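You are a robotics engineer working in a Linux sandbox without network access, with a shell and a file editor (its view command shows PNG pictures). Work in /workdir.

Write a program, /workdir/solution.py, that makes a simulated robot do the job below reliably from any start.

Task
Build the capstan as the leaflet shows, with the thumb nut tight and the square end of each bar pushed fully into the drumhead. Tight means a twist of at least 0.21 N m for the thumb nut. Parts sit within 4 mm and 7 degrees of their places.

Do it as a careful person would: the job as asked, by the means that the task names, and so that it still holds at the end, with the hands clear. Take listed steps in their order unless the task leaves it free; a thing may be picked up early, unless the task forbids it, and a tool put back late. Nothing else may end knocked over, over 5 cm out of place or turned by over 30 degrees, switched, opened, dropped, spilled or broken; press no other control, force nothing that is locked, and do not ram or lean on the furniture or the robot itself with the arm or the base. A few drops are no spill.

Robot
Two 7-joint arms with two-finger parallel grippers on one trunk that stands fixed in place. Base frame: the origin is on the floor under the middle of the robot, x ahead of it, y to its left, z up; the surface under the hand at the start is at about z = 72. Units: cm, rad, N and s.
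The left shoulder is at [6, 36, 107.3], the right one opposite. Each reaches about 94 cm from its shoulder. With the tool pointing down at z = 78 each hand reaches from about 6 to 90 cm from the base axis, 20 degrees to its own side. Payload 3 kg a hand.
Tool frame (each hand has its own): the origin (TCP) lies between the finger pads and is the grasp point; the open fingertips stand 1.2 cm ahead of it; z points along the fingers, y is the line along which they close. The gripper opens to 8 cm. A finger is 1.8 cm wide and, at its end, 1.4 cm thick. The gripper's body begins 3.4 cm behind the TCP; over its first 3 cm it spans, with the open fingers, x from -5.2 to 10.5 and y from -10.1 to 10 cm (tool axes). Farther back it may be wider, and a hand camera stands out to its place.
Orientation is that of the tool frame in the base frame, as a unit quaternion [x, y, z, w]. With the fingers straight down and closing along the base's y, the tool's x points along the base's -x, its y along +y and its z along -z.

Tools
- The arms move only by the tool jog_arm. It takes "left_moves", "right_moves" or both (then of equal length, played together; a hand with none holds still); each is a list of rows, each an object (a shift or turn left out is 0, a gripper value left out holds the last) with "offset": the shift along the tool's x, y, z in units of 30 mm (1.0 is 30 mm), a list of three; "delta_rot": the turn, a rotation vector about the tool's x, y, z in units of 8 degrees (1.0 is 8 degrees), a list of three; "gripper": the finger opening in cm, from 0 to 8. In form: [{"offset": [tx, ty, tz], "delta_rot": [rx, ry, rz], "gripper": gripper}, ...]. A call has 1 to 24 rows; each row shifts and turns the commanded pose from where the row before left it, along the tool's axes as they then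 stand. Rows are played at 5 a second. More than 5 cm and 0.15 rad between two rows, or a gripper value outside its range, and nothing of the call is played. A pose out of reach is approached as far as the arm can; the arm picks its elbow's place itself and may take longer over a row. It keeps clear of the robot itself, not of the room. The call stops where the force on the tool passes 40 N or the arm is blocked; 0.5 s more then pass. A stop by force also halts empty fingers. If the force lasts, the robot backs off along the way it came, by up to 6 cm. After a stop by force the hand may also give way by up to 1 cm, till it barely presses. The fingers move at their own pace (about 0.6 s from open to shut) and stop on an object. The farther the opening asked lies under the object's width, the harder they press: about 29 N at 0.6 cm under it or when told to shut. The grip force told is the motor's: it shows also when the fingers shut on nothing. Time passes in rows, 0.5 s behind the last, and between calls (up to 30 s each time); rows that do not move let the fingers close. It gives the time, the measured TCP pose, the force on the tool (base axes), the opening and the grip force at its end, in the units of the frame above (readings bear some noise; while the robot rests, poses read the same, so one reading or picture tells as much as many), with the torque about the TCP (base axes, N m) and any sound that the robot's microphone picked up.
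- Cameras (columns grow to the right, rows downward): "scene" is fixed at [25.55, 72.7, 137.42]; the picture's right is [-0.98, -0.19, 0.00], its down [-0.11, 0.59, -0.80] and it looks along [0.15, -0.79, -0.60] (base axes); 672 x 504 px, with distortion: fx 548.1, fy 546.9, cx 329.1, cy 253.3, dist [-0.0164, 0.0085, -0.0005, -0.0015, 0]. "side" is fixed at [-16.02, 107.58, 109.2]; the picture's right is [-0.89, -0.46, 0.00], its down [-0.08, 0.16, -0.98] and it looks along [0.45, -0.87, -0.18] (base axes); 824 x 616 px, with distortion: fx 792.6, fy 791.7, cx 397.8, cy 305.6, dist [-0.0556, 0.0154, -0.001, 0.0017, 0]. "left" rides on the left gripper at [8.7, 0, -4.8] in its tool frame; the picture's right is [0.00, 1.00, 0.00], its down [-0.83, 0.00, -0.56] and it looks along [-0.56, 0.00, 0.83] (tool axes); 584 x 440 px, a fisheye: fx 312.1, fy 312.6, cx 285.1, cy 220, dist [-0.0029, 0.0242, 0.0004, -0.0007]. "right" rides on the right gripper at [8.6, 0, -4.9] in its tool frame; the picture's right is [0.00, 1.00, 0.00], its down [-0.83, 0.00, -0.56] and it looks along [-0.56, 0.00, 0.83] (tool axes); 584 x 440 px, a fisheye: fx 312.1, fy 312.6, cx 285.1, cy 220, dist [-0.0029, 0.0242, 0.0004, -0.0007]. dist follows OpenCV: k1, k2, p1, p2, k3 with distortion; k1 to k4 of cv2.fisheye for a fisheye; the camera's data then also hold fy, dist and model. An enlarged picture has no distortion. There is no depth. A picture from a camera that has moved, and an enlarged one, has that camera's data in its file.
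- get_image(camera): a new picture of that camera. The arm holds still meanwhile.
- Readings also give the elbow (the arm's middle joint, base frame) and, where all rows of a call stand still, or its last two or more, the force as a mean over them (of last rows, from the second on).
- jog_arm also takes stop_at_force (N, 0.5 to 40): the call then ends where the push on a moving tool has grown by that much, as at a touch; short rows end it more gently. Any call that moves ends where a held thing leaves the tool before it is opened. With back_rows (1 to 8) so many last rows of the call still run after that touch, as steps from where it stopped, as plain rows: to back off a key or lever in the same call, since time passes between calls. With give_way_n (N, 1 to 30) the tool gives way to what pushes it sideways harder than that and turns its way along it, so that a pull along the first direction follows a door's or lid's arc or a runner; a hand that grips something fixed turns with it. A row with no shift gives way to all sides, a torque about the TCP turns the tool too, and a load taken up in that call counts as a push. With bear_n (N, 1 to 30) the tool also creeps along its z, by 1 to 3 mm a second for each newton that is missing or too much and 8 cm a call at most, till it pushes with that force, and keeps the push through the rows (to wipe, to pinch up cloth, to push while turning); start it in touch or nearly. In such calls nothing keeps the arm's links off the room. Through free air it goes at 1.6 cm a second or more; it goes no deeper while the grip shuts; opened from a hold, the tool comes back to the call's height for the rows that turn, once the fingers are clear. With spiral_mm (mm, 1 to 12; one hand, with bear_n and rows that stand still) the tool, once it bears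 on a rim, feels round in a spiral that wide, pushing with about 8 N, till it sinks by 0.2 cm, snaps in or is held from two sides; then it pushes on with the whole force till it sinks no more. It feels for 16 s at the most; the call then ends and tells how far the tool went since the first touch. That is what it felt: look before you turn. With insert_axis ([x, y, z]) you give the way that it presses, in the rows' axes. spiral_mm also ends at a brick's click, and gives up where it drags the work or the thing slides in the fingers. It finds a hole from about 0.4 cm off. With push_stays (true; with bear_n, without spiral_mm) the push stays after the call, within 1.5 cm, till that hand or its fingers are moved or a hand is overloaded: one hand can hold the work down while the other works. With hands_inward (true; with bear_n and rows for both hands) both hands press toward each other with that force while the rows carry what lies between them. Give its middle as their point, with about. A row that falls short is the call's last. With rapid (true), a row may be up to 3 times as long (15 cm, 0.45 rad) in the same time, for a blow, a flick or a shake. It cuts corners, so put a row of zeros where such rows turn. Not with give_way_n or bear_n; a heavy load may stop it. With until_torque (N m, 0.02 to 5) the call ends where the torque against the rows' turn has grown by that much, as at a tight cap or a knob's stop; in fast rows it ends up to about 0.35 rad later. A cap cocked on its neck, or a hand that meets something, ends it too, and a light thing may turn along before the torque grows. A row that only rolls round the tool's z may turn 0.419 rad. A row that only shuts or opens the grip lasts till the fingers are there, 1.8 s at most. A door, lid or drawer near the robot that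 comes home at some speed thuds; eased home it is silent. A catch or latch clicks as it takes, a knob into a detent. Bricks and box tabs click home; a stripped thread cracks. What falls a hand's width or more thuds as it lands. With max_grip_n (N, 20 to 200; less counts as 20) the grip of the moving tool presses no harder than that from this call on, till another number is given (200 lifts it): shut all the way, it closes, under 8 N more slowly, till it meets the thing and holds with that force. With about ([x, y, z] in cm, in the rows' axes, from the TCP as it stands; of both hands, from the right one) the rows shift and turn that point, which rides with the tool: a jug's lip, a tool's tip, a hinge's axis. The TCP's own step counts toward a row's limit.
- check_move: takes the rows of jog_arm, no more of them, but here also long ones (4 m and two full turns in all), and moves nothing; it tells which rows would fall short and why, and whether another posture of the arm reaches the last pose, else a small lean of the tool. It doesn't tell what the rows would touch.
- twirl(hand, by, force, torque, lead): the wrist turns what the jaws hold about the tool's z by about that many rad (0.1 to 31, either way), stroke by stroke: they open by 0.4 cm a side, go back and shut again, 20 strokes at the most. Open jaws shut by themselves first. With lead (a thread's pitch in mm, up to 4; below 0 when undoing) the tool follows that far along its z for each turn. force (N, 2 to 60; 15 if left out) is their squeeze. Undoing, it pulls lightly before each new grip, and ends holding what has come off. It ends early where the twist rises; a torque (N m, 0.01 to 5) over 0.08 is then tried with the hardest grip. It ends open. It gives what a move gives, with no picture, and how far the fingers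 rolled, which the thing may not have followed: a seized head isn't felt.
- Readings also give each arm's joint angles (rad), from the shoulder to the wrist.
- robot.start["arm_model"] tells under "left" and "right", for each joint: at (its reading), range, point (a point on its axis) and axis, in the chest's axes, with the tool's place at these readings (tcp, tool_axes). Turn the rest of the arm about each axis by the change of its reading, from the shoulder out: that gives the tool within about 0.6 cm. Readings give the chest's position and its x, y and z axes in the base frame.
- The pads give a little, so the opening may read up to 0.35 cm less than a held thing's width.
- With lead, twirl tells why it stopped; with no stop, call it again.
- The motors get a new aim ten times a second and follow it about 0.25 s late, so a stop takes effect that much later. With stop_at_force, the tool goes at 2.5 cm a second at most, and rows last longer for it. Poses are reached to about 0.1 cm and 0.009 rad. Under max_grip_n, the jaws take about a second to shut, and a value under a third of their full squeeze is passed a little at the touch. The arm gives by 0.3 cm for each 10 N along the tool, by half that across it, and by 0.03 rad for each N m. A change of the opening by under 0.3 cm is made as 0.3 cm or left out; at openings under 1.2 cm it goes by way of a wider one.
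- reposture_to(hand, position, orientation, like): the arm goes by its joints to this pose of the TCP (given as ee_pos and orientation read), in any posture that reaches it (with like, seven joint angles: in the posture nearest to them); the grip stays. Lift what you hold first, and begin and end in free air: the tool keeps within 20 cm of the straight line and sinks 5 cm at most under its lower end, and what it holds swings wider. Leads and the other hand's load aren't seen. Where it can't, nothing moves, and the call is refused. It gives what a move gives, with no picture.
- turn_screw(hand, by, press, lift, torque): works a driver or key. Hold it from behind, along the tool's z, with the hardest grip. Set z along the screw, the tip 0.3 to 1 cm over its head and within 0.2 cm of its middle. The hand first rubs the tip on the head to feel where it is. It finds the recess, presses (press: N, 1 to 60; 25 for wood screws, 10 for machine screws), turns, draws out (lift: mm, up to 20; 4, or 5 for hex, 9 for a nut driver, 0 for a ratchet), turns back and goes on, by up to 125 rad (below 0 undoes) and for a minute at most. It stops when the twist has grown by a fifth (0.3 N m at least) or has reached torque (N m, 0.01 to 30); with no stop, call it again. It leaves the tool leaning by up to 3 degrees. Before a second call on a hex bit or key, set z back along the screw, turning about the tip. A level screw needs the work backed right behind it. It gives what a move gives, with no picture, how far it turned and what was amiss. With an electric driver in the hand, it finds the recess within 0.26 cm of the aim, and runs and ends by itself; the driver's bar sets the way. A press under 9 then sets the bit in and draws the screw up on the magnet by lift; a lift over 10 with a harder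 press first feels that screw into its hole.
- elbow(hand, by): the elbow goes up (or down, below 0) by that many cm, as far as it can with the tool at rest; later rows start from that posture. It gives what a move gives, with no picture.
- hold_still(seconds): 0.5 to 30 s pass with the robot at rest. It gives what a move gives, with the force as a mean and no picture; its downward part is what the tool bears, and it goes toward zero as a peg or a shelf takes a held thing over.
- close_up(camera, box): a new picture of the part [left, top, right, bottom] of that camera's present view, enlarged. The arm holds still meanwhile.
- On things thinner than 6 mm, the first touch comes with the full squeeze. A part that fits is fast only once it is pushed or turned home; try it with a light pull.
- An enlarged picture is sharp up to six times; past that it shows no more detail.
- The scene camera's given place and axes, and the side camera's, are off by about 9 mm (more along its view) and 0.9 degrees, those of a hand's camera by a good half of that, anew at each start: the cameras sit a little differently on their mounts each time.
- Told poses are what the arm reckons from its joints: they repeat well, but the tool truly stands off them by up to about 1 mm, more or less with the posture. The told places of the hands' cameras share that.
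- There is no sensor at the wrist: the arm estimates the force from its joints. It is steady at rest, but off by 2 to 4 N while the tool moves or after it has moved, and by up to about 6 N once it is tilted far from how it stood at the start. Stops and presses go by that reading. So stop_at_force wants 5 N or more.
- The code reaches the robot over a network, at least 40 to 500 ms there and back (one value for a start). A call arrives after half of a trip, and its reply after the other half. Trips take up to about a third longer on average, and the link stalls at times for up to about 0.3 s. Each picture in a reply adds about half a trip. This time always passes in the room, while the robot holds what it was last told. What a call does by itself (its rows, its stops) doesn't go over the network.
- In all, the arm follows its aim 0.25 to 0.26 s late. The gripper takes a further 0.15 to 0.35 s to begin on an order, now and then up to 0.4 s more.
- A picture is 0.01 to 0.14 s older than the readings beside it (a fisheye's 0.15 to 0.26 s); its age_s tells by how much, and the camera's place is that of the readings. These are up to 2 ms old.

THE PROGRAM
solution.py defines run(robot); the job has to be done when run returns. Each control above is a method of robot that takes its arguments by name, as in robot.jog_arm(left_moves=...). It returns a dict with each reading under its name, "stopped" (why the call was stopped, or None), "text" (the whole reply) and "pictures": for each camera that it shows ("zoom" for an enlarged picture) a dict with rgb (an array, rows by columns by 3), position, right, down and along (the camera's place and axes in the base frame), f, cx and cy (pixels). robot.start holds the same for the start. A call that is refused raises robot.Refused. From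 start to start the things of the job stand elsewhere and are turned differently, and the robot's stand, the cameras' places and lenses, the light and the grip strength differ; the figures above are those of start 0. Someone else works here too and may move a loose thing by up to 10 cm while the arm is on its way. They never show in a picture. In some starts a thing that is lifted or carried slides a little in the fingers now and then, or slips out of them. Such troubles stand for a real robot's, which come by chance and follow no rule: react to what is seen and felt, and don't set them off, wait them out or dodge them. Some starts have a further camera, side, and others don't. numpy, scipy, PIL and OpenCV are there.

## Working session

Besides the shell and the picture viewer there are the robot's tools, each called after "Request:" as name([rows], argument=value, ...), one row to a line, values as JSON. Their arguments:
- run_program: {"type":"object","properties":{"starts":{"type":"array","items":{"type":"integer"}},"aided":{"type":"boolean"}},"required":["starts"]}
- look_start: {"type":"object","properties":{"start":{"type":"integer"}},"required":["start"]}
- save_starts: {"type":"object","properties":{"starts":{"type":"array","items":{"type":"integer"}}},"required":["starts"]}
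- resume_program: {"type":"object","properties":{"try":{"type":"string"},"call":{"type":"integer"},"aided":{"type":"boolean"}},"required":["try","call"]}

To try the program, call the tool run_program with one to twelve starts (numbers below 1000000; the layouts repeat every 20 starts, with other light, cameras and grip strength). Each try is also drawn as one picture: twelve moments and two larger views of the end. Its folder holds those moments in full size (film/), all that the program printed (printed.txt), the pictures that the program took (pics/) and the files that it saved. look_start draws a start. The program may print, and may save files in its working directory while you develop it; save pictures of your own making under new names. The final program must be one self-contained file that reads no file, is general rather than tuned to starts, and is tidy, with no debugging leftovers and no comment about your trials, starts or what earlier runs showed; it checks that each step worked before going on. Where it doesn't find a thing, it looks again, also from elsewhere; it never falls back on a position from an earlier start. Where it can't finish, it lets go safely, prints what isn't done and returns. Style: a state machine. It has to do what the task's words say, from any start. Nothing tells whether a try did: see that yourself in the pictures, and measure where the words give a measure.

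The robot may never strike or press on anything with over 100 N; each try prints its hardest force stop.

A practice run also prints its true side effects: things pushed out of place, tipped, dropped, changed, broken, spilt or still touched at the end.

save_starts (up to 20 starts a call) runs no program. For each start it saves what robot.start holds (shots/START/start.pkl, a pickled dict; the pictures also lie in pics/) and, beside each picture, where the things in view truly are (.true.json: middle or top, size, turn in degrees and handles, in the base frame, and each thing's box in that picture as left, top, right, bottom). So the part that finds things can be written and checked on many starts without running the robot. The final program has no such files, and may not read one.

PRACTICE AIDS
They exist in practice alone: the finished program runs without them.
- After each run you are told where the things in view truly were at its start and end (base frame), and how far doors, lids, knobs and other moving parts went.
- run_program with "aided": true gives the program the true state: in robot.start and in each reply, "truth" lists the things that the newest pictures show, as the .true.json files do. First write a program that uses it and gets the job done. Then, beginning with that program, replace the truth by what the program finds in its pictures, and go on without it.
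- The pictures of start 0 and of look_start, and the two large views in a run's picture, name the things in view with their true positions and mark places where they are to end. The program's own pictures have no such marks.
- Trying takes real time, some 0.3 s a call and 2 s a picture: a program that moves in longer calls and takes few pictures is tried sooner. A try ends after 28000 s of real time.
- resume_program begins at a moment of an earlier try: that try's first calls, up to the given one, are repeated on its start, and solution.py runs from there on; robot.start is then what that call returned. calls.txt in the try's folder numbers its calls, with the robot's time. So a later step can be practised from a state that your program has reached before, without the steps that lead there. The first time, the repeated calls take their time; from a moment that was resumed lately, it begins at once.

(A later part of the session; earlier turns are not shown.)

```bash
cd /workdir && for s in 47 48 49 50 51 52 53 54 55 56 57 58; do echo "== $s"; grep -A1 "twirl" runs/036_start$s/log.txt | grep -v "^--" | cut -c1-420; done
```

```text
== 47
    t452.2 #246 l twirl 0 {'by': 20 'force': 25 'torque': 0.3 'lead': 1.25} p[59.04  5.02 85.65] a[109.3  -0.3  -0.4] F[-1. -2. -1.] M[ 0.37 -0.11 -0.09] w4.25 j[-13 40 47 111 -40 47 -195] 
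      TEXT fingers rolled: 19.548 | strokes: 7
    t514.9 #247 l twirl 0 {'by': 20 'force': 25 'torque': 0.3 'lead': 1.25} p[59.    5.09 85.32] a[108.4  -0.1  -0.2] F[-1. -2. -2.] M[ 0.04 -0.08  0.12] w4.25 j[-15 41 48 111 -42 47 -195] 
      TEXT fingers rolled: 15.708 | strokes: 6
    t573.8 #248 l twirl 0 {'by': 20 'force': 25 'torque': 0.3 'lead': 1.25} p[59.    5.1  85.37] a[-25.8  -0.1   0.2] F[ 0. -0. -2.] M[0.   0.   0.12] w4.27 j[21 29 9 113 -7 39 9] the twist at the wrist rose to the torque asked for
      TEXT fingers rolled: 4.782 | strokes: 7 | stopped: the twist at the wrist rose to the torque asked for
== 48
    t843.0 #410 l twirl 0 {'by': 20 'force': 25 'torque': 0.3 'lead': 1.25} p[48.93  4.92 86.55] a[94.6  0.3 -0.7] F[-0. -0.  0.] M[-0.07  0.19 -0.16] w4.16 j[-19 28 54 129 -37 40 -204] 
      TEXT fingers rolled: 19.548 | strokes: 7
    t904.2 #411 l twirl 0 {'by': 20 'force': 25 'torque': 0.3 'lead': 1.25} p[48.95  4.83 86.46] a[93.6  0.1 -0.8] F[1. 0. 0.] M[-0.1   0.26 -0.16] w4.16 j[-20 30 55 129 -39 41 -203] 
      TEXT fingers rolled: 15.708 | strokes: 6
    t965.7 #412 l twirl 0 {'by': 20 'force': 25 'torque': 0.3 'lead': 1.25} p[48.96  4.95 86.59] a[92.9  0.5 -1.3] F[ 1. -1.  1.] M[-0.16  0.13  0.02] w4.15 j[-21 30 56 128 -39 42 -204] 
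      TEXT fingers rolled: 15.708 | strokes: 6
    t968.2 #413 l twirl 0 {'by': 20 'force': 25 'torque': 0.3 'lead': 1.25} p[48.86  4.87 86.89] a[92.9  0.5 -1.3] F[ 1. -1.  1.] M[-0.07  0.14 -0.08] w0.0 j[-21 30 57 129 -39 42 -204] the jaws are shut, and hold nothing
      TEXT fingers rolled: 0.0 | strokes: 0 | stopped: the jaws are shut, and hold nothing
    t1093.1 #437 r twirl 0 {'by': -20 'force': 25 'lead': -1.25} p[52.9   4.08 85.64] a[-102.3   -0.2   -0.4] F[ 0. -0.  0.] M[ 0.17  0.07 -0.09] w4.18 j[-4 41 48 110 -41 49 -191] 
      TEXT fingers rolled: -16.406 | strokes: 6
    t1110.4 #438 r twirl 0 {'by': -20 'force': 25 'lead': -1.25} p[52.88  4.07 86.16] a[-102.3    0.1   -0.5] F[ 1.  0. -3.] M[ 0.08  0.01 -0.01] w2.68 j[-5 41 49 110 -42 49 -191] it has come off its thread and is still held
      TEXT fingers rolled: -3.142 | strokes: 2 | stopped: it has come off its thread and is still held
    t1262.8 #479 r twirl 0 {'by': 20 'force': 25 'torque': 0.3 'lead': 1.25} p[52.89  4.06 85.56] a[-90.5   0.1   0.1] F[ 0. -0.  1.] M[0.11 0.02 0.04] w4.18 j[63 31 -23 112 19 40 119] 
      TEXT fingers rolled: 17.977 | strokes: 7
    t1324.3 #480 r twirl 0 {'by': 20 'force': 25 'torque': 0.3 'lead': 1.25} p[52.91  4.03 85.35] a[-90.8  -0.2  -0.6] F[-0. -1.  0.] M[ 0.12 -0.08  0.11] w4.18 j[65 32 -25 112 19 41 119] 
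      TEXT fingers rolled: 15.708 | strokes: 6
    t1386.6 #481 r twirl 0 {'by': 20 'force': 25 'torque': 0.3 'lead': 1.25} p[52.86  4.04 85.22] a[31.6 -0.3  0.3] F[ 0.  0. -0.] M[ 0.06 -0.1  -0.02] w4.18 j[34 29 7 112 -6 39 13] 
      TEXT fingers rolled: 10.455 | strokes: 6
    t1437.0 #482 r twirl 0 {'by': 20 'force': 25 'torque': 0.3 'lead': 1.25} p[52.97  4.09 85.14] a[26.1 -0.   0.4] F[-0.  1.  0.] M[-0.06 -0.11 -0.12] w4.19 j[36 29 5 112 -3 39 17] the twist at the wrist rose to the torque asked for
      TEXT fingers rolled: 6.318 | strokes: 7 | stopped: the twist at the wrist rose to the torque asked for
== 49
    t883.6 #407 l twirl 0 {'by': 20 'force': 25 'torque': 0.3 'lead': 1.25} p[58.94 -9.95 85.58] a[104.4  -0.4  -0.2] F[-1.  2. -1.] M[-0.09 -0.04 -0.03] w4.18 j[7 52 43 88 -41 57 -193] 
      TEXT fingers rolled: 19.373 | strokes: 7
    t946.7 #408 l twirl 0 {'by': 20 'force': 25 'torque': 0.3 'lead': 1.25} p[58.96 -9.98 85.27] a[104.2  -0.7   0.5] F[0. 1. 0.] M[ 0.02  0.2  -0.17] w4.18 j[6 52 44 89 -42 56 -193] 
      TEXT fingers rolled: 15.708 | strokes: 6
    t1022.5 #409 l twirl 0 {'by': 20 'force': 25 'torque': 0.3 'lead': 1.25} p[ 58.97 -10.03  85.26] a[104.   -0.3   0.6] F[ 1.  2. -0.] M[-0.08  0.24 -0.15] w4.14 j[6 53 45 88 -42 56 -193] 
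      TEXT fingers rolled: 15.708 | strokes: 7
    t1085.9 #410 l twirl 0 {'by': 20 'force': 25 'torque': 0.3 'lead': 1.25} p[58.94 -9.93 85.35] a[-56.1   0.1  -0.5] F[ 1.  1. -0.] M[ 0.04  0.19 -0.2 ] w4.27 j[31 42 12 91 -11 48 -9] 
      TEXT fingers rolled: 5.829 | strokes: 7
    t1320.0 #496 l twirl 0 {'by': -20 'force': 25 'lead': -1.25} p[58.91 -9.88 85.53] a[-49.4   0.3  -0.1] F[0. 2. 0.] M[-0.12  0.23 -0.11] w4.3 j[34 42 8 90 -7 48 -4] 
      TEXT fingers rolled: -13.038 | strokes: 8
    t1387.0 #497 l twirl 0 {'by': -20 'force': 25 'lead': -1.25} p[58.96 -9.97 85.81] a[81.2  0.4  0.1] F[-2.  2.  2.] M[-0.23  0.05 -0.01] w4.28 j[50 42 -12 89 11 50 116] 
      TEXT fingers rolled: -14.835 | strokes: 6
    t1462.3 #498 l twirl 0 {'by': -20 'force': 25 'lead': -1.25} p[58.97 -9.89 86.08] a[81.9 -0.2  0.6] F[-1.  2.  2.] M[ 0.1   0.15 -0.23] w4.18 j[50 41 -11 91 10 49 117] 
      TEXT fingers rolled: -15.708 | strokes: 6
    t1508.8 #499 l twirl 0 {'by': -20 'force': 25 'lead': -1.25} p[58.93 -9.92 86.79] a[82.3 -0.3  0.2] F[-1.  3. -1.] M[-0.37 -0.02 -0.19] w2.68 j[52 41 -13 91 12 50 117] it has come off its thread and is still held
      TEXT fingers rolled: -9.425 | strokes: 4 | stopped: it has come off its thread and is still held
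    t1643.1 #537 l twirl 0 {'by': 20 'force': 25 'torque': 0.3 'lead': 1.25} p[58.95 -9.9  85.52] a[104.5  -0.2  -0.7] F[-1.  2.  1.] M[-0.29  0.18  0.04] w4.18 j[7 52 43 87 -41 58 -193] 
      TEXT fingers rolled: 19.373 | strokes: 7
    t1706.8 #538 l twirl 0 {'by': 20 'force': 25 'torque': 0.3 'lead': 1.25} p[58.96 -9.84 85.12] a[104.2  -0.7  -0.8] F[1. 2. 0.] M[-0.23  0.18 -0.01] w4.19 j[7 52 44 88 -42 57 -193] 
      TEXT fingers rolled: 15.708 | strokes: 6
    t1773.5 #539 l twirl 0 {'by': 20 'force': 25 'torque': 0.3 'lead': 1.25} p[58.9  -9.89 85.19] a[-176.3   -0.9    0.9] F[-0.  2.  1.] M[-0.27  0.14 -0.07] w4.19 j[16 47 31 89 -30 52 -118] 
      TEXT fingers rolled: 10.123 | strokes: 7
    t1853.0 #540 l twirl 0 {'by': 20 'force': 25 'torque': 0.3 'lead': 1.25} p[58.82 -9.9  85.18] a[-151.5    0.     1.4] F[ 0.  0. -1.] M[-0.12  0.26 -0.01] w4.23 j[19 45 27 90 -27 51 -95] 
      TEXT fingers rolled: 13.212 | strokes: 8
== 50
    t477.1 #254 l twirl 0 {'by': 20 'force': 25 'torque': 0.3 'lead': 1.25} p[54.05 -0.   85.56] a[94.2  0.1 -0.5] F[ 2. -1. -2.] M[0.02 0.25 0.07] w4.18 j[-11 40 50 113 -43 47 -202] 
      TEXT fingers rolled: 19.548 | strokes: 7
    t540.5 #255 l twirl 0 {'by': 20 'force': 25 'torque': 0.3 'lead': 1.25} p[54.07 -0.02 85.29] a[103.5  -0.7   0. ] F[ 1. -2. -2.] M[ 0.37 -0.03  0.14] w4.18 j[-11 40 50 114 -44 46 -192] 
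      TEXT fingers rolled: 15.533 | strokes: 6
    t600.6 #256 l twirl 0 {'by': 20 'force': 25 'torque': 0.3 'lead': 1.25} p[53.93  0.02 85.38] a[-29.5   0.5   0. ] F[0. 0. 0.] M[0.1  0.08 0.05] w4.22 j[26 27 11 116 -9 37 14] the twist at the wrist rose to the torque asked for
      TEXT fingers rolled: 4.765 | strokes: 7 | stopped: the twist at the wrist rose to the torque asked for
== 51
    t619.4 #263 l twirl 0 {'by': 20 'force': 25 'torque': 0.3 'lead': 1.25} p[48.97 -4.94 85.46] a[94.6  0.4 -0.3] F[1. 1. 0.] M[-0.01  0.03  0.14] w4.18 j[-5 39 51 115 -43 47 -195] 
      TEXT fingers rolled: 19.548 | strokes: 7
    t684.5 #264 l twirl 0 {'by': 20 'force': 25 'torque': 0.3 'lead': 1.25} p[48.93 -4.85 85.15] a[94.1 -0.  -0.8] F[ 0. -0.  0.] M[ 0.1   0.17 -0.01] w4.18 j[-6 41 52 115 -45 48 -193] 
      TEXT fingers rolled: 15.708 | strokes: 6
    t745.5 #265 l twirl 0 {'by': 20 'force': 25 'torque': 0.3 'lead': 1.25} p[48.96 -4.95 85.12] a[77.3  0.2 -0.6] F[ 1. -2.  0.] M[0.14 0.07 0.06] w4.14 j[-8 43 55 114 -48 49 -208] 
      TEXT fingers rolled: 12.566 | strokes: 6
    t768.5 #266 l twirl 0 {'by': 20 'force': 25 'torque': 0.3 'lead': 1.25} p[48.92 -4.94 85.11] a[-116.2   -0.4    0.2] F[ 2. -1. -0.] M[0.16 0.14 0.05] w4.29 j[16 30 28 117 -22 39 -58] the twist at the wrist rose to the torque asked for
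      TEXT fingers rolled: 0.017 | strokes: 2 | stopped: the twist at the wrist rose to the torque asked for
== 52
    t495.8 #253 r twirl 0 {'by': 20 'force': 25 'torque': 0.3 'lead': 1.25} p[59.06  0.   85.62] a[-95.9  -0.3   0.1] F[-1. -0. -1.] M[-0.06 -0.01 -0.24] w4.19 j[54 34 -21 106 18 43 119] 
      TEXT fingers rolled: 18.151 | strokes: 7
    t558.6 #254 r twirl 0 {'by': 20 'force': 25 'torque': 0.3 'lead': 1.25} p[59.07 -0.02 85.4 ] a[-96.3   0.2   0.7] F[ 1.  0. -1.] M[-0.15  0.08 -0.04] w4.19 j[54 34 -21 107 18 42 119] 
      TEXT fingers rolled: 15.708 | strokes: 6
    t593.8 #255 r twirl 0 {'by': 20 'force': 25 'torque': 0.3 'lead': 1.25} p[59.07 -0.01 85.25] a[91.9 -0.2 -0.5] F[ 1. -1. -1.] M[ 0.14  0.19 -0.09] w4.19 j[18 34 17 107 -14 41 -49] the twist at the wrist rose to the torque asked for
      TEXT fingers rolled: 3.648 | strokes: 4 | stopped: the twist at the wrist rose to the torque asked for
== 53
    t446.8 #240 l twirl 0 {'by': 20 'force': 25 'torque': 0.3 'lead': 1.25} p[69.    5.03 85.51] a[114.5   0.4   0.4] F[ 0. -0.  0.] M[-0.02  0.04  0.28] w4.18 j[-7 52 43 88 -39 56 -199] 
      TEXT fingers rolled: 19.722 | strokes: 7
    t508.4 #241 l twirl 0 {'by': 20 'force': 25 'torque': 0.3 'lead': 1.25} p[69.04  4.95 85.23] a[124.2  -0.1  -0.3] F[-1. -1.  0.] M[ 0.08 -0.01  0.1 ] w4.18 j[-6 51 41 87 -38 56 -189] 
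      TEXT fingers rolled: 15.533 | strokes: 6
    t557.4 #242 l twirl 0 {'by': 20 'force': 25 'torque': 0.3 'lead': 1.25} p[68.98  5.   85.22] a[4.2 0.  0. ] F[-1. -2.  0.] M[0.16 0.1  0.18] w4.18 j[27 42 -1 90 1 48 30] the twist at the wrist rose to the torque asked for
      TEXT fingers rolled: 4.625 | strokes: 6 | stopped: the twist at the wrist rose to the torque asked for
== 54
    t569.2 #250 l twirl 0 {'by': 20 'force': 25 'torque': 0.3 'lead': 1.25} p[64.01  0.04 85.7 ] a[113.9   0.8   0.4] F[-0.  0.  4.] M[-0.1   0.13  0.12] w4.19 j[-4 49 44 94 -39 54 -193] 
      TEXT fingers rolled: 19.199 | strokes: 7
    t632.7 #251 l twirl 0 {'by': 20 'force': 25 'torque': 0.3 'lead': 1.25} p[63.99 -0.04 85.44] a[113.7   0.2  -0.1] F[0. 0. 4.] M[-0.07  0.2  -0.01] w4.19 j[-4 49 44 93 -40 55 -192] 
      TEXT fingers rolled: 15.708 | strokes: 6
    t672.2 #252 l twirl 0 {'by': 20 'force': 25 'torque': 0.3 'lead': 1.25} p[63.97  0.03 85.39] a[151.4  -0.    0.1] F[ 0. -0.  3.] M[0.04 0.06 0.13] w4.19 j[0 46 38 94 -34 52 -157] the twist at the wrist rose to the torque asked for
      TEXT fingers rolled: 3.77 | strokes: 5 | stopped: the twist at the wrist rose to the torque asked for
== 55
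    t499.9 #249 l twirl 0 {'by': 20 'force': 25 'torque': 0.3 'lead': 1.25} p[64.02 -4.99 85.7 ] a[114.1   0.9  -0.3] F[-0.  0. -1.] M[0.05 0.02 0.05] w4.17 j[3 53 42 85 -38 58 -191] 
      TEXT fingers rolled: 19.199 | strokes: 7
    t564.4 #250 l twirl 0 {'by': 20 'force': 25 'torque': 0.3 'lead': 1.25} p[63.92 -4.95 85.45] a[113.1   0.2  -0.5] F[ 0. -0. -2.] M[ 0.07 -0.01 -0.16] w4.17 j[3 53 42 85 -39 58 -191] 
      TEXT fingers rolled: 15.708 | strokes: 6
    t639.5 #251 l twirl 0 {'by': 20 'force': 25 'torque': 0.3 'lead': 1.25} p[63.89 -5.03 85.42] a[151.4  -0.1  -0.7] F[ 0. -0. -2.] M[ 0.16  0.14 -0.06] w4.17 j[-4 61 55 83 -52 64 -148] the twist at the wrist rose to the torque asked for
      TEXT fingers rolled: 11.711 | strokes: 7 | stopped: the twist at the wrist rose to the torque asked for
== 56
    t462.6 #247 l twirl 0 {'by': 20 'force': 25 'torque': 0.3 'lead': 1.25} p[54.01  5.04 85.63] a[104.3  -0.8  -0.1] F[ 1. -0. -0.] M[0.03 0.29 0.08] w4.18 j[-15 34 48 121 -39 42 -197] 
      TEXT fingers rolled: 19.373 | strokes: 7
    t525.4 #248 l twirl 0 {'by': 20 'force': 25 'torque': 0.3 'lead': 1.25} p[53.98  5.06 85.46] a[104.   -0.4   0.5] F[ 0. -0.  1.] M[-0.3   0.15  0.07] w4.18 j[-18 36 51 121 -42 42 -195] 
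      TEXT fingers rolled: 15.708 | strokes: 6
    t585.6 #249 l twirl 0 {'by': 20 'force': 25 'torque': 0.3 'lead': 1.25} p[53.98  5.03 85.51] a[-54.1   0.5  -0.5] F[1. 0. 1.] M[-0.24  0.27 -0.02] w4.18 j[16 24 16 123 -12 34 -13] 
      TEXT fingers rolled: 5.376 | strokes: 7
    t611.1 #250 l twirl 0 {'by': 20 'force': 25 'torque': 0.3 'lead': 1.25} p[53.92  5.03 85.57] a[-147.4    0.1    0.2] F[ 2. -0. -1.] M[-0.16  0.23 -0.12] w4.18 j[-1 27 33 122 -25 37 -98] the twist at the wrist rose to the torque asked for
      TEXT fingers rolled: 1.431 | strokes: 4 | stopped: the twist at the wrist rose to the torque asked for
== 57
    t534.7 #248 l twirl 0 {'by': 20 'force': 25 'torque': 0.3 'lead': 1.25} p[53.98  5.   85.6 ] a[97.5 -0.1 -0.7] F[1. 1. 2.] M[-0.21  0.15 -0.15] w4.19 j[-17 35 50 120 -41 44 -202] 
      TEXT fingers rolled: 19.897 | strokes: 7
    t599.0 #249 l twirl 0 {'by': 20 'force': 25 'torque': 0.3 'lead': 1.25} p[53.96  5.03 85.37] a[97.4 -0.9 -0.7] F[1. 2. 1.] M[-0.17  0.41 -0.17] w4.19 j[-18 36 52 120 -44 44 -200] 
      TEXT fingers rolled: 15.708 | strokes: 6
    t653.3 #250 l twirl 0 {'by': 20 'force': 25 'torque': 0.3 'lead': 1.25} p[53.7   4.84 85.56] a[-4.9  0.8  0.1] F[1. 1. 1.] M[-0.24  0.17 -0.04] w4.22 j[11 24 22 122 -16 36 40] the twist at the wrist rose to the torque asked for
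      TEXT fingers rolled: 5.603 | strokes: 6 | stopped: the twist at the wrist rose to the torque asked for
== 58
    t508.4 #277 l twirl 0 {'by': 20 'force': 25 'torque': 0.3 'lead': 1.25} p[54.04  0.01 85.72] a[94.5 -1.2 -0.6] F[ 3. -1.  1.] M[0.   0.24 0.1 ] w4.18 j[-10 39 49 114 -43 46 -201] 
      TEXT fingers rolled: 19.548 | strokes: 7
    t571.3 #278 l twirl 0 {'by': 20 'force': 25 'torque': 0.3 'lead': 1.25} p[54.02  0.06 85.52] a[94.3 -0.6 -0.4] F[2. 0. 0.] M[-0.18  0.03  0.11] w4.18 j[-12 41 51 114 -45 47 -200] 
      TEXT fingers rolled: 15.708 | strokes: 6
    t596.4 #279 l twirl 0 {'by': 20 'force': 25 'torque': 0.3 'lead': 1.25} p[53.95  0.01 85.54] a[-178.6    0.     0.7] F[ 1. -1.  2.] M[ 0.11  0.03 -0.04] w4.2 j[1 33 37 116 -31 41 -121] the twist at the wrist rose to the torque asked for
      TEXT fingers rolled: 2.251 | strokes: 3 | stopped: the twist at the wrist rose to the torque asked for
```

```bash
cd /workdir && ls runs | tr '\n' ' '; echo; grep -l "until_torque" runs/*/solution.py dev/*.py 2>/dev/null | head; grep -h -i "twirl" runs/0[0-2]*/printed.txt 2>/dev/null | head -20 | cut -c1-300; cat shots/0/pics/*scene*.true.json | head -c 1500
```

```text
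002_start0 003_start0 004_start0 005_start0 006_start0 007_start0 008_start19 008_start4 008_start9 009_start0 010_start0 011_start0 012_start0 013_start0 014_start0 015_start0 016_start0 017_start0 018_start0 019_start0 020_start0 021_start0 022_start0 023_start0 024_start1 025_start19 025_start2 026_start13 026_start19 026_start3 026_start4 026_start5 026_start8 027_start19 028_start19 029_start20 029_start21 029_start22 029_start25 029_start27 029_start39 030_start20 031_start20 031_start23 031_start24 031_start25 031_start26 031_start27 031_start28 031_start29 031_start30 031_start31 031_start32 031_start39 032_start40 032_start41 032_start42 032_start43 032_start44 032_start46 033_start44 034_start44 035_start44 036_start47 036_start48 036_start49 036_start50 036_start51 036_start52 036_start53 036_start54 036_start55 036_start56 036_start57 036_start58 
    t172.0 l twirl 0 {'hand': 'left', 'by': 16, 'force': 25, 'torque': 0.28, 'lead': 1.25} p[48.88  0.08 85.74] a[118.5  -0.8  -1. ] F[ 1.  0. -1.] M[0.04 0.   0.  ] w4.18 j7 -170 
twirled [-0.15  0.12  0.53  0.03 -0.03  2.85] {'stopped': None, 't': 172.0, 'stopped in row 4 (left hand)': "the force on the tool changed by as much as was asked; the commanded pose now lies on the row's line, as far along as the tool got", 'fingers rolled': 16.005, 'strokes': 6}
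    t235.9 l twirl 0 {'hand': 'left', 'by': 16, 'force': 25, 'torque': 0.28, 'lead': 1.25} p[48.84  0.14 85.54] a[101.4  -0.5  -0.8] F[ 0.  1. -2.] M[-0.07 -0.1  -0.06] w4.18 j7 -188 
twirled [-0.2   0.16  0.33  0.03 -0.03  2.55] {'stopped': None, 't': 235.9, 'stopped in row 4 (left hand)': "the force on the tool changed by as much as was asked; the commanded pose now lies on the row's line, as far along as the tool got", 'fingers rolled': 16.005, 'strokes': 6}
    t292.9 l twirl 0 {'hand': 'left', 'by': 16, 'force': 25, 'torque': 0.28, 'lead': 1.25} p[48.85  0.05 85.39] a[-93.3  -0.3   1.9] F[-1.  2. -3.] M[-0.17 -0.17  0.02] w4.18 j7 -39 the twist at the wrist rose to the torque asked for
twirled [-0.07 -0.01  0.17  0.01  0.02 -0.85] {'stopped': 'the twist at the wrist rose to the torque asked for', 't': 292.9, 'stopped in row 4 (left hand)': "the force on the tool changed by as much as was asked; the commanded pose now lies on the row's line, as far along as the tool got", 'fingers 
    t384.3 l twirl 0 {'hand': 'left' 'by': 0.6 'force': 25 'torque': 0.28 'lead': 1.25} p[49.1   0.77 85.37] a[-69.4   0.    0. ] F[-0.  1. -2.] M[-0.15 -0.13 -0.02] w4.2 j[6 25 33 125 -23 35 -14] 
    t390.6 l twirl 0 {'hand': 'left' 'by': 0.6 'force': 25 'torque': 0.35 'lead': 1.25} p[49.18  0.79 85.41] a[-104.2   -0.1   -0.1] F[-2.  1. -2.] M[-0.11 -0.23 -0.14] w4.22 j[2 27 37 125 -26 36 -47] 
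    t397.0 l twirl 0 {'hand': 'left' 'by': 0.6 'force': 25 'torque': 0.45 'lead': 1.25} p[49.26  0.76 85.44] a[-138.2   -0.    -0.1] F[-1.  1. -2.] M[-0.18 -0.12  0.06] w4.25 j[-2 28 41 124 -30 38 -78] 
    t403.4 l twirl 0 {'hand': 'left' 'by': 0.6 'force': 25 'torque': 0.6 'lead': 1.25} p[49.23  0.65 85.44] a[-173.     0.     0.1] F[-1.  2. -3.] M[-0.27 -0.15 -0.14] w4.25 j[-7 31 46 124 -35 39 -110] 
    t409.8 l twirl 0 {'hand': 'left' 'by': 0.6 'force': 25 'torque': 0.9 'lead': 1.25} p[49.25  0.63 85.46] a[152.7   0.1  -0.2] F[ 1.  1. -2.] M[-0.09 -0.05 -0.04] w4.25 j[-12 34 51 123 -41 42 -141] 
    t166.5 l twirl 0 {'hand': 'left' 'by': 16 'force': 25 'torque': 0.1 'lead': 1.25} p[48.9   0.17 86.81] a[-85.1  -1.    0.5] F[-2.  0. -1.] M[-0.06 -0.22 -0.04] w0.02 j[1 26 39 124 -25 39 -28] the jaws are shut, and hold nothing
    t125.0 l twirl 0 {'by': 2.5 'force': 20 'torque': 0.1 'lead': 1.25} p[48.85 -0.   85.92] a[172.   -0.2  -0.6] F[-0.  2. -2.] M[-0.18  0.01 -0.07] w4.18 j[-18 39 59 122 -48 47 -117] 
    t143.0 l twirl 0 {'by': 2.5 'force': 20 'torque': 0.1 'lead': 1.25} p[48.85  0.14 85.87] a[150.1  -0.5  -0.8] F[-1.  2. -1.] M[-0.23 -0.07  0.03] w4.18 j[-16 38 57 122 -46 47 -140] 
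    t161.5 l twirl 0 {'by': 2.5 'force': 20 'torque': 0.1 'lead': 1.25} p[48.87  0.12 85.84] a[128.   -0.4  -1.1] F[-0.  1. -3.] M[-0.08  0.   -0.06] w4.18 j[-16 38 57 122 -46 47 -161] 
    t179.2 l twirl 0 {'by': 2.5 'force': 20 'torque': 0.1 'lead': 1.25} p[48.87  0.1  85.84] a[106.3  -0.1  -1.1] F[-1.  1. -3.] M[-0.05 -0.11 -0.04] w4.18 j[-16 38 58 122 -47 47 -183] 
    t203.9 l twirl 0 {'by': 2.5 'force': 20 'torque': 0.1 'lead': 1.25} p[48.9   0.13 85.79] a[143.3  -0.8  -0.8] F[-2. -0. -2.] M[ 0.08 -0.13 -0.08] w4.18 j[-11 33 51 122 -40 43 -150] 
    t221.1 l twirl 0 {'by': 2.5 'force': 20 'torque': 0.1 'lead': 1.25} p[48.85  0.18 85.76] a[121.1  -0.7  -1.2] F[-3. -1. -2.] M[ 0.04 -0.39 -0.03] w4.18 j[-13 35 54 122 -43 45 -170] 
    t238.8 l twirl 0 {'by': 2.5 'force': 20 'torque': 0.1 'lead': 1.25} p[48.86  0.15 85.74] a[99.1 -0.5 -1.2] F[-3.  3. -3.] M[-0.33 -0.35 -0.05] w4.18 j[-16 37 56 122 -47 46 -190] 
    t264.0 l twirl 0 {'by': 2.5 'force': 20 'torque': 0.1 'lead': 1.25} p[48.85  0.15 85.64] a[136.2  -1.1  -0.8] F[ 0. -0. -3.] M[ 0.07  0.05 -0.06] w4.18 j[-10 33 50 123 -40 43 -156] 
{"time_s": 0.0, "things": [{"name": "capstan whelp", "centre": [55.5, 18.5, 75.8], "size": [2.2, 0.8, 5.8], "yaw": -90.0, "tilt": 0, "foot_top_z": [72.9, 78.7], "box": [174, 332, 190, 364]}, {"name": "capstan whelp", "centre": [55.5, 24.0, 75.8], "size": [2.2, 0.8, 5.8], "yaw": -90.0, "tilt": 0, "foot_top_z": [72.9, 78.7], "box": [159, 360, 176, 392]}, {"name": "capstan whelp", "centre": [49.5, 18.5, 75.8], "size": [2.2, 0.8, 5.8], "yaw": -90.0, "tilt": 0, "foot_top_z": [72.9, 78.7], "box": [214, 337, 227, 369]}, {"name": "capstan whelp", "centre": [49.5, 24.0, 75.8], "size": [2.2, 0.8, 5.8], "yaw": -90.0, "tilt": 0, "foot_top_z": [72.9, 78.7], "box": [201, 365, 216, 399]}, {"name":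 "capstan whelp", "centre": [43.5, 18.5, 75.8], "size": [2.2, 0.8, 5.8], "yaw": -90.0, "tilt": 0, "foot_top_z": [72.9, 78.7], "box": [254, 342, 266, 375]}, {"name": "capstan whelp", "centre": [43.5, 24.0, 75.8], "size": [2.2, 0.8, 5.8], "yaw": -90.0, "tilt": 0, "foot_top_z": [72.9, 78.7], "box": [243, 371, 256, 404]}, {"name": "drumhead", "centre": [31.8, 3.1, 74.5], "size": [8.8, 8.8, 3.3], "yaw": 87.0, "tilt": 0, "foot_top_z": [72.9, 76.2], "box": [326, 287, 379, 332]}, {"name": "capstan bar", "centre": [56.5, -24.0, 74.1], "size": [10.4, 0.8, 0.8], "yaw": -90.0, "tilt": 0, "foot_top_z": [73.7, 74.5], "box": [246, 198, 262, 226]}, {"name": "capstan bar", "centre": [52.3, -24.0, 74.1], "size": [10.4, 0.8, 0.8], "yaw": -90.0, "tilt": 0, "foot_top_z": [73.7, 74.5], "box": [266, 200, 281, 228]}, {"na
```

```bash
cd /workdir && grep -n "STATE start_nut" runs/036_start48/log.txt; awk '/STATE grasp/{buf=""} {buf=buf"\n"$0} /STATE tighten_nut/{if(!d){print buf; d=1; c=60; next}} c>0{print; c--}' runs/036_start48/log.txt | cut -c1-260
```

```text
707:STATE start_nut t 770.2 call 405 real 974 cpu 91 thumb nut left 
825:STATE start_nut t 1192.0 call 474 real 1661 cpu 107 thumb nut right 

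STATE grasp t 744.9 call 393 real 944 cpu 90 thumb nut left 
    t750.7 #394 l jog_a 2  p[40.71 26.78 89.23] a[71.4  0.2 -8.3] F[ 0. -1.  1.] M[-0.03  0.16 -0.14] w6.26 j[13 -11 3 163 -16 29 102] 
    t755.1 #395 l repos 0  p[43.04 33.98 89.17] a[-45.    0.   -0.1] F[1. 0. 0.] M[-0.3   0.01  0.03] w6.26 j[6 -10 -3 162 -1 28 -41] 
    t758.4 #396 l jog_a 13  p[42.86 34.09 77.75] a[-45.   -0.3   0.1] F[ 1. -0.  0.] M[-0.08  0.02 -0.07] w6.26 j[5 15 -1 159 3 6 -45] 
  look v111 left zoom
  fit#121 NUT [111, 109, 110] share 0.74 at [43.   33.97 72.87] d [ 0.01 -0.03 -0.03] [ 0.  -0.1 -0.1]
  fit#122 NUT [111] share 0.74 at [43.01 33.93 72.89] d [ 0.01 -0.04  0.02] [-0. -0.  0.]
    t760.6 #398 l jog_a 3  p[42.93 33.97 76.46] a[-45.    0.   -0.1] F[ 0. -0.  1.] M[-0.24  0.16  0.01] w4.07 j[5 18 -1 159 3 3 -45] 
    t762.4 #399 l jog_a 5 {'stop_at_force': 10} p[42.9  34.01 74.23] a[-45.    0.1  -0.2] F[-1.  1.  1.] M[-0.26 -0.02 -0.17] w4.07 j[4 23 0 157 3 0 -45] 
    t764.0 #400 l jog_a 2  p[42.89 34.   74.22] a[-45.    0.   -0.1] F[-1.  1.  1.] M[-0.25 -0.01 -0.17] w2.69 j[4 23 0 157 3 0 -45] 
    t765.7 #401 l jog_a 5  p[42.92 34.01 76.41] a[-45.    0.   -0.1] F[ 0. -1. -1.] M[-0.01  0.12 -0.28] w2.69 j[5 18 -1 159 3 3 -44] 
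STATE carry t 765.7 call 401 real 962 cpu 90 thumb nut left 
    t767.5 #402 l jog_a 4  p[42.86 34.01 89.18] a[-45.    0.   -0.1] F[ 1. -1.  0.] M[-0.02  0.13 -0.26] w2.69 j[6 -10 -3 162 -1 28 -41] 
    t770.2 #403 l repos 0  p[51.04  3.06 89.24] a[-45.    0.1  -0.2] F[ 0. -1.  1.] M[ 0.03  0.03 -0.01] w2.69 j[35 17 1 126 -1 37 -8] 
  look v112 left zoom
  refit#123 NUT [112] share 0.66 at [51.14  2.96 87.92] d [-0.   -0.02  0.02] [-0.1 -0.1  0. ]
   hold [ 0.1  -0.1   0.08] [-0.1  0.   0. ]
  look v113 left zoom
  fit#124 BARREL [113] share 0.93 at [48.98  4.88 72.87] d [-0.06  0.01 -0.02] [-0.   0.1 -0.1]
STATE start_nut t 770.2 call 405 real 974 cpu 91 thumb nut left 
    t774.2 #406 l jog_a 5  p[48.87  4.89 87.09] a[-45.    0.1  -0.1] F[ 2. -0.  0.] M[-0.18  0.25 -0.18] w2.69 j[35 15 1 132 -1 33 -8] 
  look v114 left zoom
  refit#125 NUT [114] share 0.60 at [48.97  4.79 85.77] d [-0.  0.  0.] [0. 0. 0.]
   hold [ 0.1  -0.1   0.08] [-0.1  0.   0. ]
    t776.6 #408 l jog_a 2  p[48.87  4.9  86.38] a[-45.    0.1  -0.1] F[ 2. -1. -0.] M[0.1  0.2  0.06] w2.69 j[34 16 1 132 -1 32 -8] 
    t778.2 #409 l jog_a 9 {'stop_at_force': 6} p[48.87  4.89 85.93] a[-45.    0.   -0.1] F[ 2. -1. -3.] M[ 0.13  0.05 -0.11] w2.68 j[34 17 1 132 -1 31 -8] stopped in row 5 (left hand): TOUCH
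   gap [-0.11  0.01  0.84]
STATE tighten_nut t 778.2 call 409 real 987 cpu 92 thumb nut left 
    t843.0 #410 l twirl 0 {'by': 20 'force': 25 'torque': 0.3 'lead': 1.25} p[48.93  4.92 86.55] a[94.6  0.3 -0.7] F[-0. -0.  0.] M[-0.07  0.19 -0.16] w4.16 j[-19 28 54 129 -37 40 -204] 
      TEXT fingers rolled: 19.548 | strokes: 7
    t904.2 #411 l twirl 0 {'by': 20 'force': 25 'torque': 0.3 'lead': 1.25} p[48.95  4.83 86.46] a[93.6  0.1 -0.8] F[1. 0. 0.] M[-0.1   0.26 -0.16] w4.16 j[-20 30 55 129 -39 41 -203] 
      TEXT fingers rolled: 15.708 | strokes: 6
    t965.7 #412 l twirl 0 {'by': 20 'force': 25 'torque': 0.3 'lead': 1.25} p[48.96  4.95 86.59] a[92.9  0.5 -1.3] F[ 1. -1.  1.] M[-0.16  0.13  0.02] w4.15 j[-21 30 56 128 -39 42 -204] 
      TEXT fingers rolled: 15.708 | strokes: 6
    t968.2 #413 l twirl 0 {'by': 20 'force': 25 'torque': 0.3 'lead': 1.25} p[48.86  4.87 86.89] a[92.9  0.5 -1.3] F[ 1. -1.  1.] M[-0.07  0.14 -0.08] w0.0 j[-21 30 57 129 -39 42 -204] the jaws are shut, and hold nothing
      TEXT fingers rolled: 0.0 | strokes: 0 | stopped: the jaws are shut, and hold nothing
!! TIGHTEN_NUT: the thumb nut does not come tight
STATE recover t 968.2 call 413 real 1282 cpu 92 thumb nut left 
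    t969.8 #414 l jog_a 4  p[48.91  4.93 88.85] a[92.9  0.5 -1.3] F[ 1. -0.  1.] M[-0.07  0.14 -0.11] w0.0 j[-27 31 63 128 -41 46 -203] 
STATE survey t 969.8 call 414 real 1285 cpu 92 thumb nut left 
    t971.5 #415 l jog_a 2  p[48.92  4.91 89.12] a[92.9  0.5 -1.3] F[1. 0. 2.] M[-0.22  0.15 -0.18] w7.98 j[-28 30 64 128 -40 46 -204] 
    t979.9 #416 l repos 0  p[48.2   5.72 90.18] a[107.    0.    0.2] F[ 0. -0.  1.] M[-0.02  0.15 -0.21] w7.98 j[105 30 -70 131 41 46 114] 
    t988.2 #417 l repos 0  p[47.56  6.49 91.28] a[123.9   0.    0. ] F[ 1. -0.  0.] M[-0.06  0.26 -0.18] w7.98 j[34 8 1 135 0 37 -201] 
    t989.9 #418 l repos 0  p[46.19  8.13 93.41] a[159.4  -0.    0.2] F[ 1. -1.  0.] M[ 0.    0.11 -0.28] w7.98 j[35 2 0 139 0 39 -166] 
    t992.6 #419 l repos 0  p[43.4  11.38 97.57] a[-129.9    0.     0.1] F[ 0. -0.  0.] M[-0.03  0.02 -0.26] w7.98 j[31 -9 2 145 0 45 -97] 
    t996.4 #420 l repos 0  p[ 37.91  17.89 106.01] a[ 0.2 -0.3 25. ] F[ 0. -0. -0.] M[ 0.03  0.   -0.19] w7.98 j[23 -17 1 136 11 84 21] 
    t998.5 #421 r repos 0  p[ 37.86 -20.12 105.97] a[ 0.2  0.  25. ] F[ 0. -1.  0.] M[ 0.17 -0.03  0.11] w7.96 j[21 -18 1 138 9 84 18] 
  look v115 left wide
  look v116 right wide
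  fit#126 BARREL [115] share 0.00 at [48.98  4.88 72.87] d [0. 0. 0.] [ 0.  0. -0.]
  fit#127 BARREL [116] share 0.00 at [48.96  4.88 72.86] d [-0.    0.02 -0.01] [0. 0. 0.]
  fit#128 BARREL [115] share 0.63 at [52.88  4.   72.91] d [-0.47 -0.35  0.01] [0.  0.  1.3]
  fit#129 BARREL [115] share 0.61 at [52.89  3.98 72.9 ] d [-0.36  0.48  0.  ] [0.  0.  1.1]
   bar [([35.9, -18.9, 73.3], -90, 1.0), ([40.2, -18.8, 73.3], -90, 1.0), ([44.5, -18.9, 73.3], -90, 1.0), ([48.8, -18.9, 73.3], -90, 1.0), ([53.1, -19.0, 73.3], -90, 1.0), ([57.4, -18.8, 73.3], -90, 1.0)]
   thumb nut [([53.8, 4.5, 84.3], 180, 0.8)]
STATE inspect t 998.5 call 423 real 1322 cpu 94 thumb nut left 
    t1003.0 #424 r repos 0  p[ 34.   -36.03 106.01] a[-0.1  0.1  0. ] F[-1.  1.  1.] M[ 0.1   0.09 -0.05] w7.96 j[0 -51 0 163 0 68 0] 
    t1005.3 #425 l repos 0  p[46.01  1.46 96.3 ] a[20.7  0.1 -7.9] F[ 1. -0.  2.] M[-0.04  0.2  -0.07] w7.98 j[37 4 5 132 -11 41 71] 
  look v117 left zoom
    t1010.0 #427 l repos 0  p[51.58 11.17 96.31] a[-79.5  -0.2  -8.2] F[ 0. -1.  0.] M[ 0.07  0.21 -0.17] w7.98 j[24 2 3 135 10 39 -60] 
  look v118 left zoom
  fit#130 BARREL [117, 118] share 0.75 at [52.89  3.99 72.9 ] d [-0.01 -0.01 -0.01] [-0.1  0.1  0. ]
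  refit#131 NUT [117, 118] share 0.69 at [52.88  4.01 83.84] d [ 0.   -0.    0.04] [ 0.3 -0.  -0.7]
STATE plan t 1010.0 call 428 real 1333 cpu 95 thumb nut left 
   way (np.float64(1.07), 'right', array([0. , 0. , 1.4]), array([-45.,   0.,   0.]), array([0., 0., 0.]))
    t1015.1 #429 l repos 0  p[ 33.98  36.04 105.99] a[ 0.2  0.1 -0.1] F[ 0. -1.  1.] M[ 0.06 -0.04 -0.24] w7.98 j[0 -51 0 163 0 68 0] 
STATE grasp t 1015.1 call 429 real 1338 cpu 97 thumb nut right 
    t1016.7 #430 r jog_a 2  p[ 34.02 -36.01 106.  ] a[-0.1  0.1  0.1] F[-0. -0.  0.] M[ 0.17 -0.12  0.09] w6.26 j[0 -51 0 163 0 68 0] 
    t1020.0 #431 r repos 0  p[52.85  4.06 89.12] a[39.6  0.   0.4] F[ 0. -0.  0.] M[ 0.13 -0.12 -0.03] w6.26 j[39 25 1 112 -1 43 1] 
    t1021.1 #432 r jog_a 2  p[52.89  3.93 88.8 ] a[39.6  0.   0.4] F[-0.  1.  1.] M[-0.06 -0.05 -0.1 ] w6.26 j[39 25 1 112 -1 43 1] 
  look v119 right zoom
  fit#132 NUT [119, 117, 118] share 0.49 at [52.94  4.07 83.79] d [ 0.06 -0.06 -0.05] [-0.2 -0.2 -1.9]
  fit#133 NUT [119] share 0.41 at [52.94  4.11 83.8 ] d [0.04 0.01 0.01] [-0. -0. -0.]
    t1023.3 #434 r jog_a 3  p[52.98  4.06 87.33] a[37.6  0.2 -0.4] F[0. 0. 1.] M[0.09 0.1  0.02] w4.16 j[39 27 1 113 -1 40 3] 
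    t1025.1 #435 r jog_a 5 {'stop_at_force': 10} p[52.99  4.1  85.21] a[37.6  0.2 -0.4] F[-1. -0.  2.] M[ 0.17 -0.02  0.1 ] w4.16 j[39 29 1 113 -1 38 3] 
    t1026.7 #436 r jog_a 2  p[52.98  4.1  85.21] a[37.6  0.2 -0.4] F[-0. -0.  2.] M[0.18 0.01 0.03] w2.68 j[39 29 1 113 -1 38 3] 
    t1093.1 #437 r twirl 0 {'by': -20 'force': 25 'lead': -1.25} p[52.9   4.08 85.64] a[-102.3   -0.2   -0.4] F[ 0. -0.  0.] M[ 0.17  0.07 -0.09] w4.18 j[-4 41 48 110 -41 49 -191] 
      TEXT fingers rolled: -16.406 | strokes: 6
    t1110.4 #438 r twirl 0 {'by': -20 'force': 25 'lead': -1.25} p[52.88  4.07 86.16] a[-102.3    0.1   -0.5] F[ 1.  0. -3.] M[ 0.08  0.01 -0.01] w2.68 j[-5 41 49 110 -42 49 -191] it has come off its thread and is still held
      TEXT fingers rolled: -3.142 | strokes: 2 | stopped: it has come off its thread and is still held
    t1112.1 #439 r jog_a 5  p[52.9   4.02 88.31] a[-102.3    0.1   -0.5] F[-2.  0. -3.] M[ 0.02 -0.22 -0.08] w2.68 j[-6 39 51 110 -40 51 -192] 
STATE carry t 1112.1 call 439 real 1531 cpu 97 thumb nut right 
    t1113.3 #440 r jog_a 2  p[52.89  3.99 89.3 ] a[-102.3    0.1   -0.5] F[-0.  1. -2.] M[-0.08 -0.06 -0.02] w2.68 j[-7 38 52 110 -39 52 -193] 
    t1121.5 #441 r repos 0  p[53.03  4.16 90.07] a[-113.5    0.1    0.1] F[-1. -1. -2.] M[ 0.26 -0.12 -0.11] w2.68 j[105 77 -86 106 78 83 114] 
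    t1129.6 #442 r repos 0  p[53.16  4.24 90.06] a[-127.7   -0.3   -0. ] F[ 0.  0. -2.] M[ 0.15 -0.06  0.04] w2.68 j[42 25 -1 111 1 44 -193] 
    t1131.2 #443 r repos 0  p[53.53  4.5  90.  ] a[-155.2   -0.    -0.2] F[-1.  0. -1.] M[ 0.21 -0.08  0.04] w2.68 j[40 25 0 110 0 45 -164] 
    t1133.5 #444 r repos 0  p[54.04  5.03 90.06] a[149.8  -0.1  -0.1] F[-1.  0. -1.] M[ 0.04 -0.07  0.04] w2.68 j[39 26 1 109 -1 45 -109] 
    t1137.1 #445 r repos 0  p[55.24  5.93 89.3 ] a[40.4 -0.  -0.1] F[-0.  1. -1.] M[ 0.07 -0.15  0.05] w2.68 j[40 29 0 105 0 46 0] 
```

```bash
cd /workdir && sed -n 400,412p runs/036_start49/calls.txt | cut -c1-300; sed -n 690,716p runs/036_start49/log.txt | cut -c1-220; cat src/c_parts.py; for s in 47 48 49 50 51 52 53 54 55 56 57 58; do grep -B1 "STATE tighten_nut" runs/036_start$s/log.txt | grep gap | tr '\n' ' '; echo $s; done
```

```text
400 810.0 s reposture_to
401 810.2 s close_up
402 811.2 s close_up
403 813.2 s jog_arm
404 813.5 s close_up
405 815.4 s jog_arm
406 817.5 s jog_arm
407 883.6 s twirl
408 946.7 s twirl
409 1022.5 s twirl
410 1085.9 s twirl
411 1087.5 s jog_arm
412 1088.8 s jog_arm
STATE carry t 805.8 call 398 real 1004 cpu 127 thumb nut left 
    t807.3 #399 l jog_a 4  p[42.33  4.95 89.29] a[-44.9  -0.    0.1] F[-0. -0. -0.] M[ 0.04  0.05 -0.06] w2.66 j[39 6 2 142 0 33 -4] 
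    t810.0 #400 l repos 0  p[ 61.08 -11.98  89.28] a[-44.8  -0.1  -0. ] F[-0.  2. -0.] M[-0.28  0.21 -0.18] w2.66 j[39 44 2 80 -2 56 -3] 
  look v108 left zoom
  refit#111 NUT [108] share 0.68 at [ 61.11 -12.02  87.87] d [ 0.03 -0.   -0.01] [-0.1 -0.1  0. ]
   hold [ 0.04 -0.04 -0.01] [ 0.  -0.1 -0.4]
  look v109 left zoom
  fit#112 BARREL [109] share 0.93 at [ 58.99 -10.02  72.89] d [-0.11 -0.04  0.02] [0.  0.  0.2]
STATE start_nut t 810.0 call 402 real 1014 cpu 128 thumb nut left 
    t813.2 #403 l jog_a 5  p[58.93 -9.98 87.26] a[-44.3   0.   -0.1] F[ 2.  1. -1.] M[-0.02  0.4  -0.04] w2.66 j[39 40 2 90 -2 50 -2] 
  look v110 left zoom
  refit#113 NUT [110] share 0.72 at [ 58.96 -10.01  85.86] d [-0.01  0.01  0.01] [0.1 0.1 0. ]
   hold [ 0.03 -0.03  0.  ] [ 0.1 -0.  -0.4]
    t815.4 #405 l jog_a 2  p[58.96 -9.97 86.55] a[-44.3   0.   -0.1] F[0. 2. 1.] M[-0.26  0.29 -0.08] w2.66 j[39 41 2 90 -2 49 -2] 
    t817.5 #406 l jog_a 9 {'stop_at_force': 6} p[58.95 -9.99 85.99] a[-44.3  -0.1  -0. ] F[-1.  2.  2.] M[-0.24  0.16 -0.14] w2.66 j[40 41 1 90 -1 49 -3] stopped in row 7 (left hand): TOUCH
   gap [-0.01  0.02  0.8 ]
STATE tighten_nut t 817.5 call 406 real 1025 cpu 129 thumb nut left 
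    t883.6 #407 l twirl 0 {'by': 20 'force': 25 'torque': 0.3 'lead': 1.25} p[58.94 -9.95 85.58] a[104.4  -0.4  -0.2] F[-1.  2. -1.] M[-0.09 -0.04 -0.03] w4.18 j[7 52 43 88 -41 57 -193] 
      TEXT fingers rolled: 19.373 | strokes: 7
    t946.7 #408 l twirl 0 {'by': 20 'force': 25 'torque': 0.3 'lead': 1.25} p[58.96 -9.98 85.27] a[104.2  -0.7   0.5] F[0. 1. 0.] M[ 0.02  0.2  -0.17] w4.18 j[6 52 44 89 -42 56 -193] 
      TEXT fingers rolled: 15.708 | strokes: 6
    t1022.5 #409 l twirl 0 {'by': 20 'force': 25 'torque': 0.3 'lead': 1.25} p[ 58.97 -10.03  85.26] a[104.   -0.3   0.6] F[ 1.  2. -0.] M[-0.08  0.24 -0.15] w4.14 j[6 53 45 88 -42 56 -193] 
      TEXT fingers rolled: 15.708 | strokes: 7
    t1085.9 #410 l twirl 0 {'by': 20 'force': 25 'torque': 0.3 'lead': 1.25} p[58.94 -9.93 85.35] a[-56.1   0.1  -0.5] F[ 1.  1. -0.] M[ 0.04  0.19 -0.2 ] w4.27 j[31 42 12 91 -11 48 -9] 
      TEXT fingers rolled: 5.829 | strokes: 7
!! TIGHTEN_NUT: the thumb nut does not come tight
STATE recover t 1085.9 call 410 real 1511 cpu 129 thumb nut left 


# ----------------------------------------------------------------------------
# The parts of the kit (cm)
# ----------------------------------------------------------------------------

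CORNER = 1 / np.cos(np.pi / 6)
DECK_TOP, DISC_TOP, BARREL_TOP, KEY_TOP, STUD_TOP = 1.6, 2.8, 7.6, 9.0, 11.7
BARREL_FLAT = 1.8

# The origin is under the middle of the base; a slot lies along x.
BARREL = [
    box((-6.5, 6.5), (-6.5, 6.5), (1.0, DECK_TOP), "deck"),
    box((-6.5, 6.5), (-6.5, 6.5), (0.0, 1.0), "steel"),
    lathe([(4.7, DECK_TOP), (4.7, DISC_TOP)], "iron", 64),
    lathe([(BARREL_FLAT * CORNER, DISC_TOP), (BARREL_FLAT * CORNER, BARREL_TOP)], "oak", 6, 30),
    lathe([(0.8 * CORNER, BARREL_TOP), (0.8 * CORNER, KEY_TOP - 0.2), (0.63 * CORNER, KEY_TOP)], "oak", 6, 30),
    lathe([(0.4, KEY_TOP), (0.4, STUD_TOP - 0.1), (0.3, STUD_TOP)], "brass", 24),
]

# The origin is at the foot of the straight back; x points away from the barrel.
WHELP_HEIGHT = 5.8
WHELP = [
    slab([(0.12, 0), (2.03, 0), (2.15, 0.12), (2.15, 1.3), (1.62, 2.7), (0, 2.7), (0, 0.12)], 0.8, "red"),
    slab([(0, 2.7), (1.62, 2.7), (1.32, 4.4), (0, 4.4)], 0.8, "red"),
    slab([(0, 4.4), (1.32, 4.4), (1.67, 4.6), (1.67, WHELP_HEIGHT), (0, WHELP_HEIGHT)], 0.8, "red"),
]
HOLDER = [box((-0.5, 2.65), (-0.9, 0.9), (0.0, 1.0), "holder")]
WHELP_IN_HOLDER = [slab([(0, 1.0), (2.15, 1.0), (2.15, 1.3), (1.62, 2.7), (0, 2.7)], 0.8, "red"), *WHELP[1:], *HOLDER]

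# The origin is under the middle; a bar hole lies along x.
DRUM_RADIUS, DRUM_TOP, HUB_TOP, HOLE_LEVEL, HOLE_MOUTH = 4.4, 2.2, 3.3, 1.25, 1.04
DRUMHEAD = [lathe([(DRUM_RADIUS, low), (DRUM_RADIUS, high)], material, 64) for low, high, material in
            ((0.0, 0.2, "drum"), (0.2, 0.5, "iron"), (0.5, 1.8, "drum"), (1.8, 2.1, "iron"), (2.1, DRUM_TOP, "drum"))]
DRUMHEAD.append(lathe([(2.1, DRUM_TOP), (2.1, HUB_TOP)], "iron"))

# The origin is under the middle; a corner lies along x.
NUT = [lathe([(1.41, 0.38), (1.41, 1.28), (1.21, 1.58)], "brass", 12), lathe([(1.0, 0.0), (1.0, 0.38)], "brass", 24)]

# The origin is the middle of the square end; x runs to the handle.
BAR_LENGTH = 10.4
BAR = [
    Solid([(x, a * s, b * s) for x, s in ((0, 0.27), (0.15, 0.4), (4.2, 0.4)) for a in (-1, 1) for b in (-1, 1)], "ash"),
    lathe([(0.39, 4.2), (0.34, BAR_LENGTH - 0.22), (0.22, BAR_LENGTH)], "ash", 20, place=turn(Y, 90)),
]
RAILS = [box((x - 0.35, x + 0.35), (-2.1, 2.1), (-1.2, -0.4), "holder") for x in (2.0, 8.4)]

# The gripper behind its fingers, with the camera on its stick, in the tool frame.
PALM = [box((-2.0, 2.0), (-10.1, 10.1), (-12.0, -3.4), "vague"), box((-5.3, 7.0), (-3.5, 3.5), (-16.0, -4.5), "vague"),
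        lathe([(6.0, -27.0), (6.0, -12.0)], "vague", 8)]
WRIST = [box((-7.5, 7.5), (-7.5, 7.5), (-7.5, 7.5), "vague")]
CAMERA = box((-2.0, 2.0), (-2.0, 2.0), (-3.0, 0.6), "vague")


@lru_cache(None)
def finger_shape(opening):
    """Both fingers in the tool frame; faces that aren't modelled closely are vague."""
    shape = []
    for side in (-1, 1):
        for top, inner, outer, material in ((-0.53, 0.35, 0.96, "pad"), (-0.53, 0.02, 0.35, "vague"),
                                            (-0.6, 0.96, 1.43, "hand")):
            corners = [(0.88, top), (-0.9, top), (0.88, 0.92), (-0.9, 0.92), (0.58, 1.22), (-0.6, 1.22)]
            shape.append(Solid([(x, side * (opening / 2 + y), z) for x, z in corners for y in (inner, outer)], material))
        arm = [(0.9, 0.85, -0.6), (0.9, 1.5, -0.6), (1.1, 1.6, -3.4), (1.1, 3.2, -2.4), (1.1, 3.2, -3.4)]
        shape.append(Solid([(a * x, side * (opening / 2 + y), z) for x, y, z in arm for a in (-1, 1)], "vague"))
    return shape
   gap [-0.07 -0.12  0.84] 47
   gap [-0.11  0.01  0.84]    gap [ 0.06 -0.03  0.78] 48
   gap [-0.01  0.02  0.8 ]    gap [0.04 0.01 0.81] 49
   gap [0.06 0.05 0.77] 50
   gap [ 0.   -0.03  0.78] 51
   gap [-0.02 -0.03  0.79] 52
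   gap [ 0.04 -0.05  0.76] 53
   gap [ 0.01 -0.01  0.73] 54
   gap [ 0.07 -0.02  0.81] 55
   gap [ 0.01 -0.    0.77] 56
   gap [-0.05 -0.01  0.78] 57
   gap [0.04 0.01 0.72] 58
```

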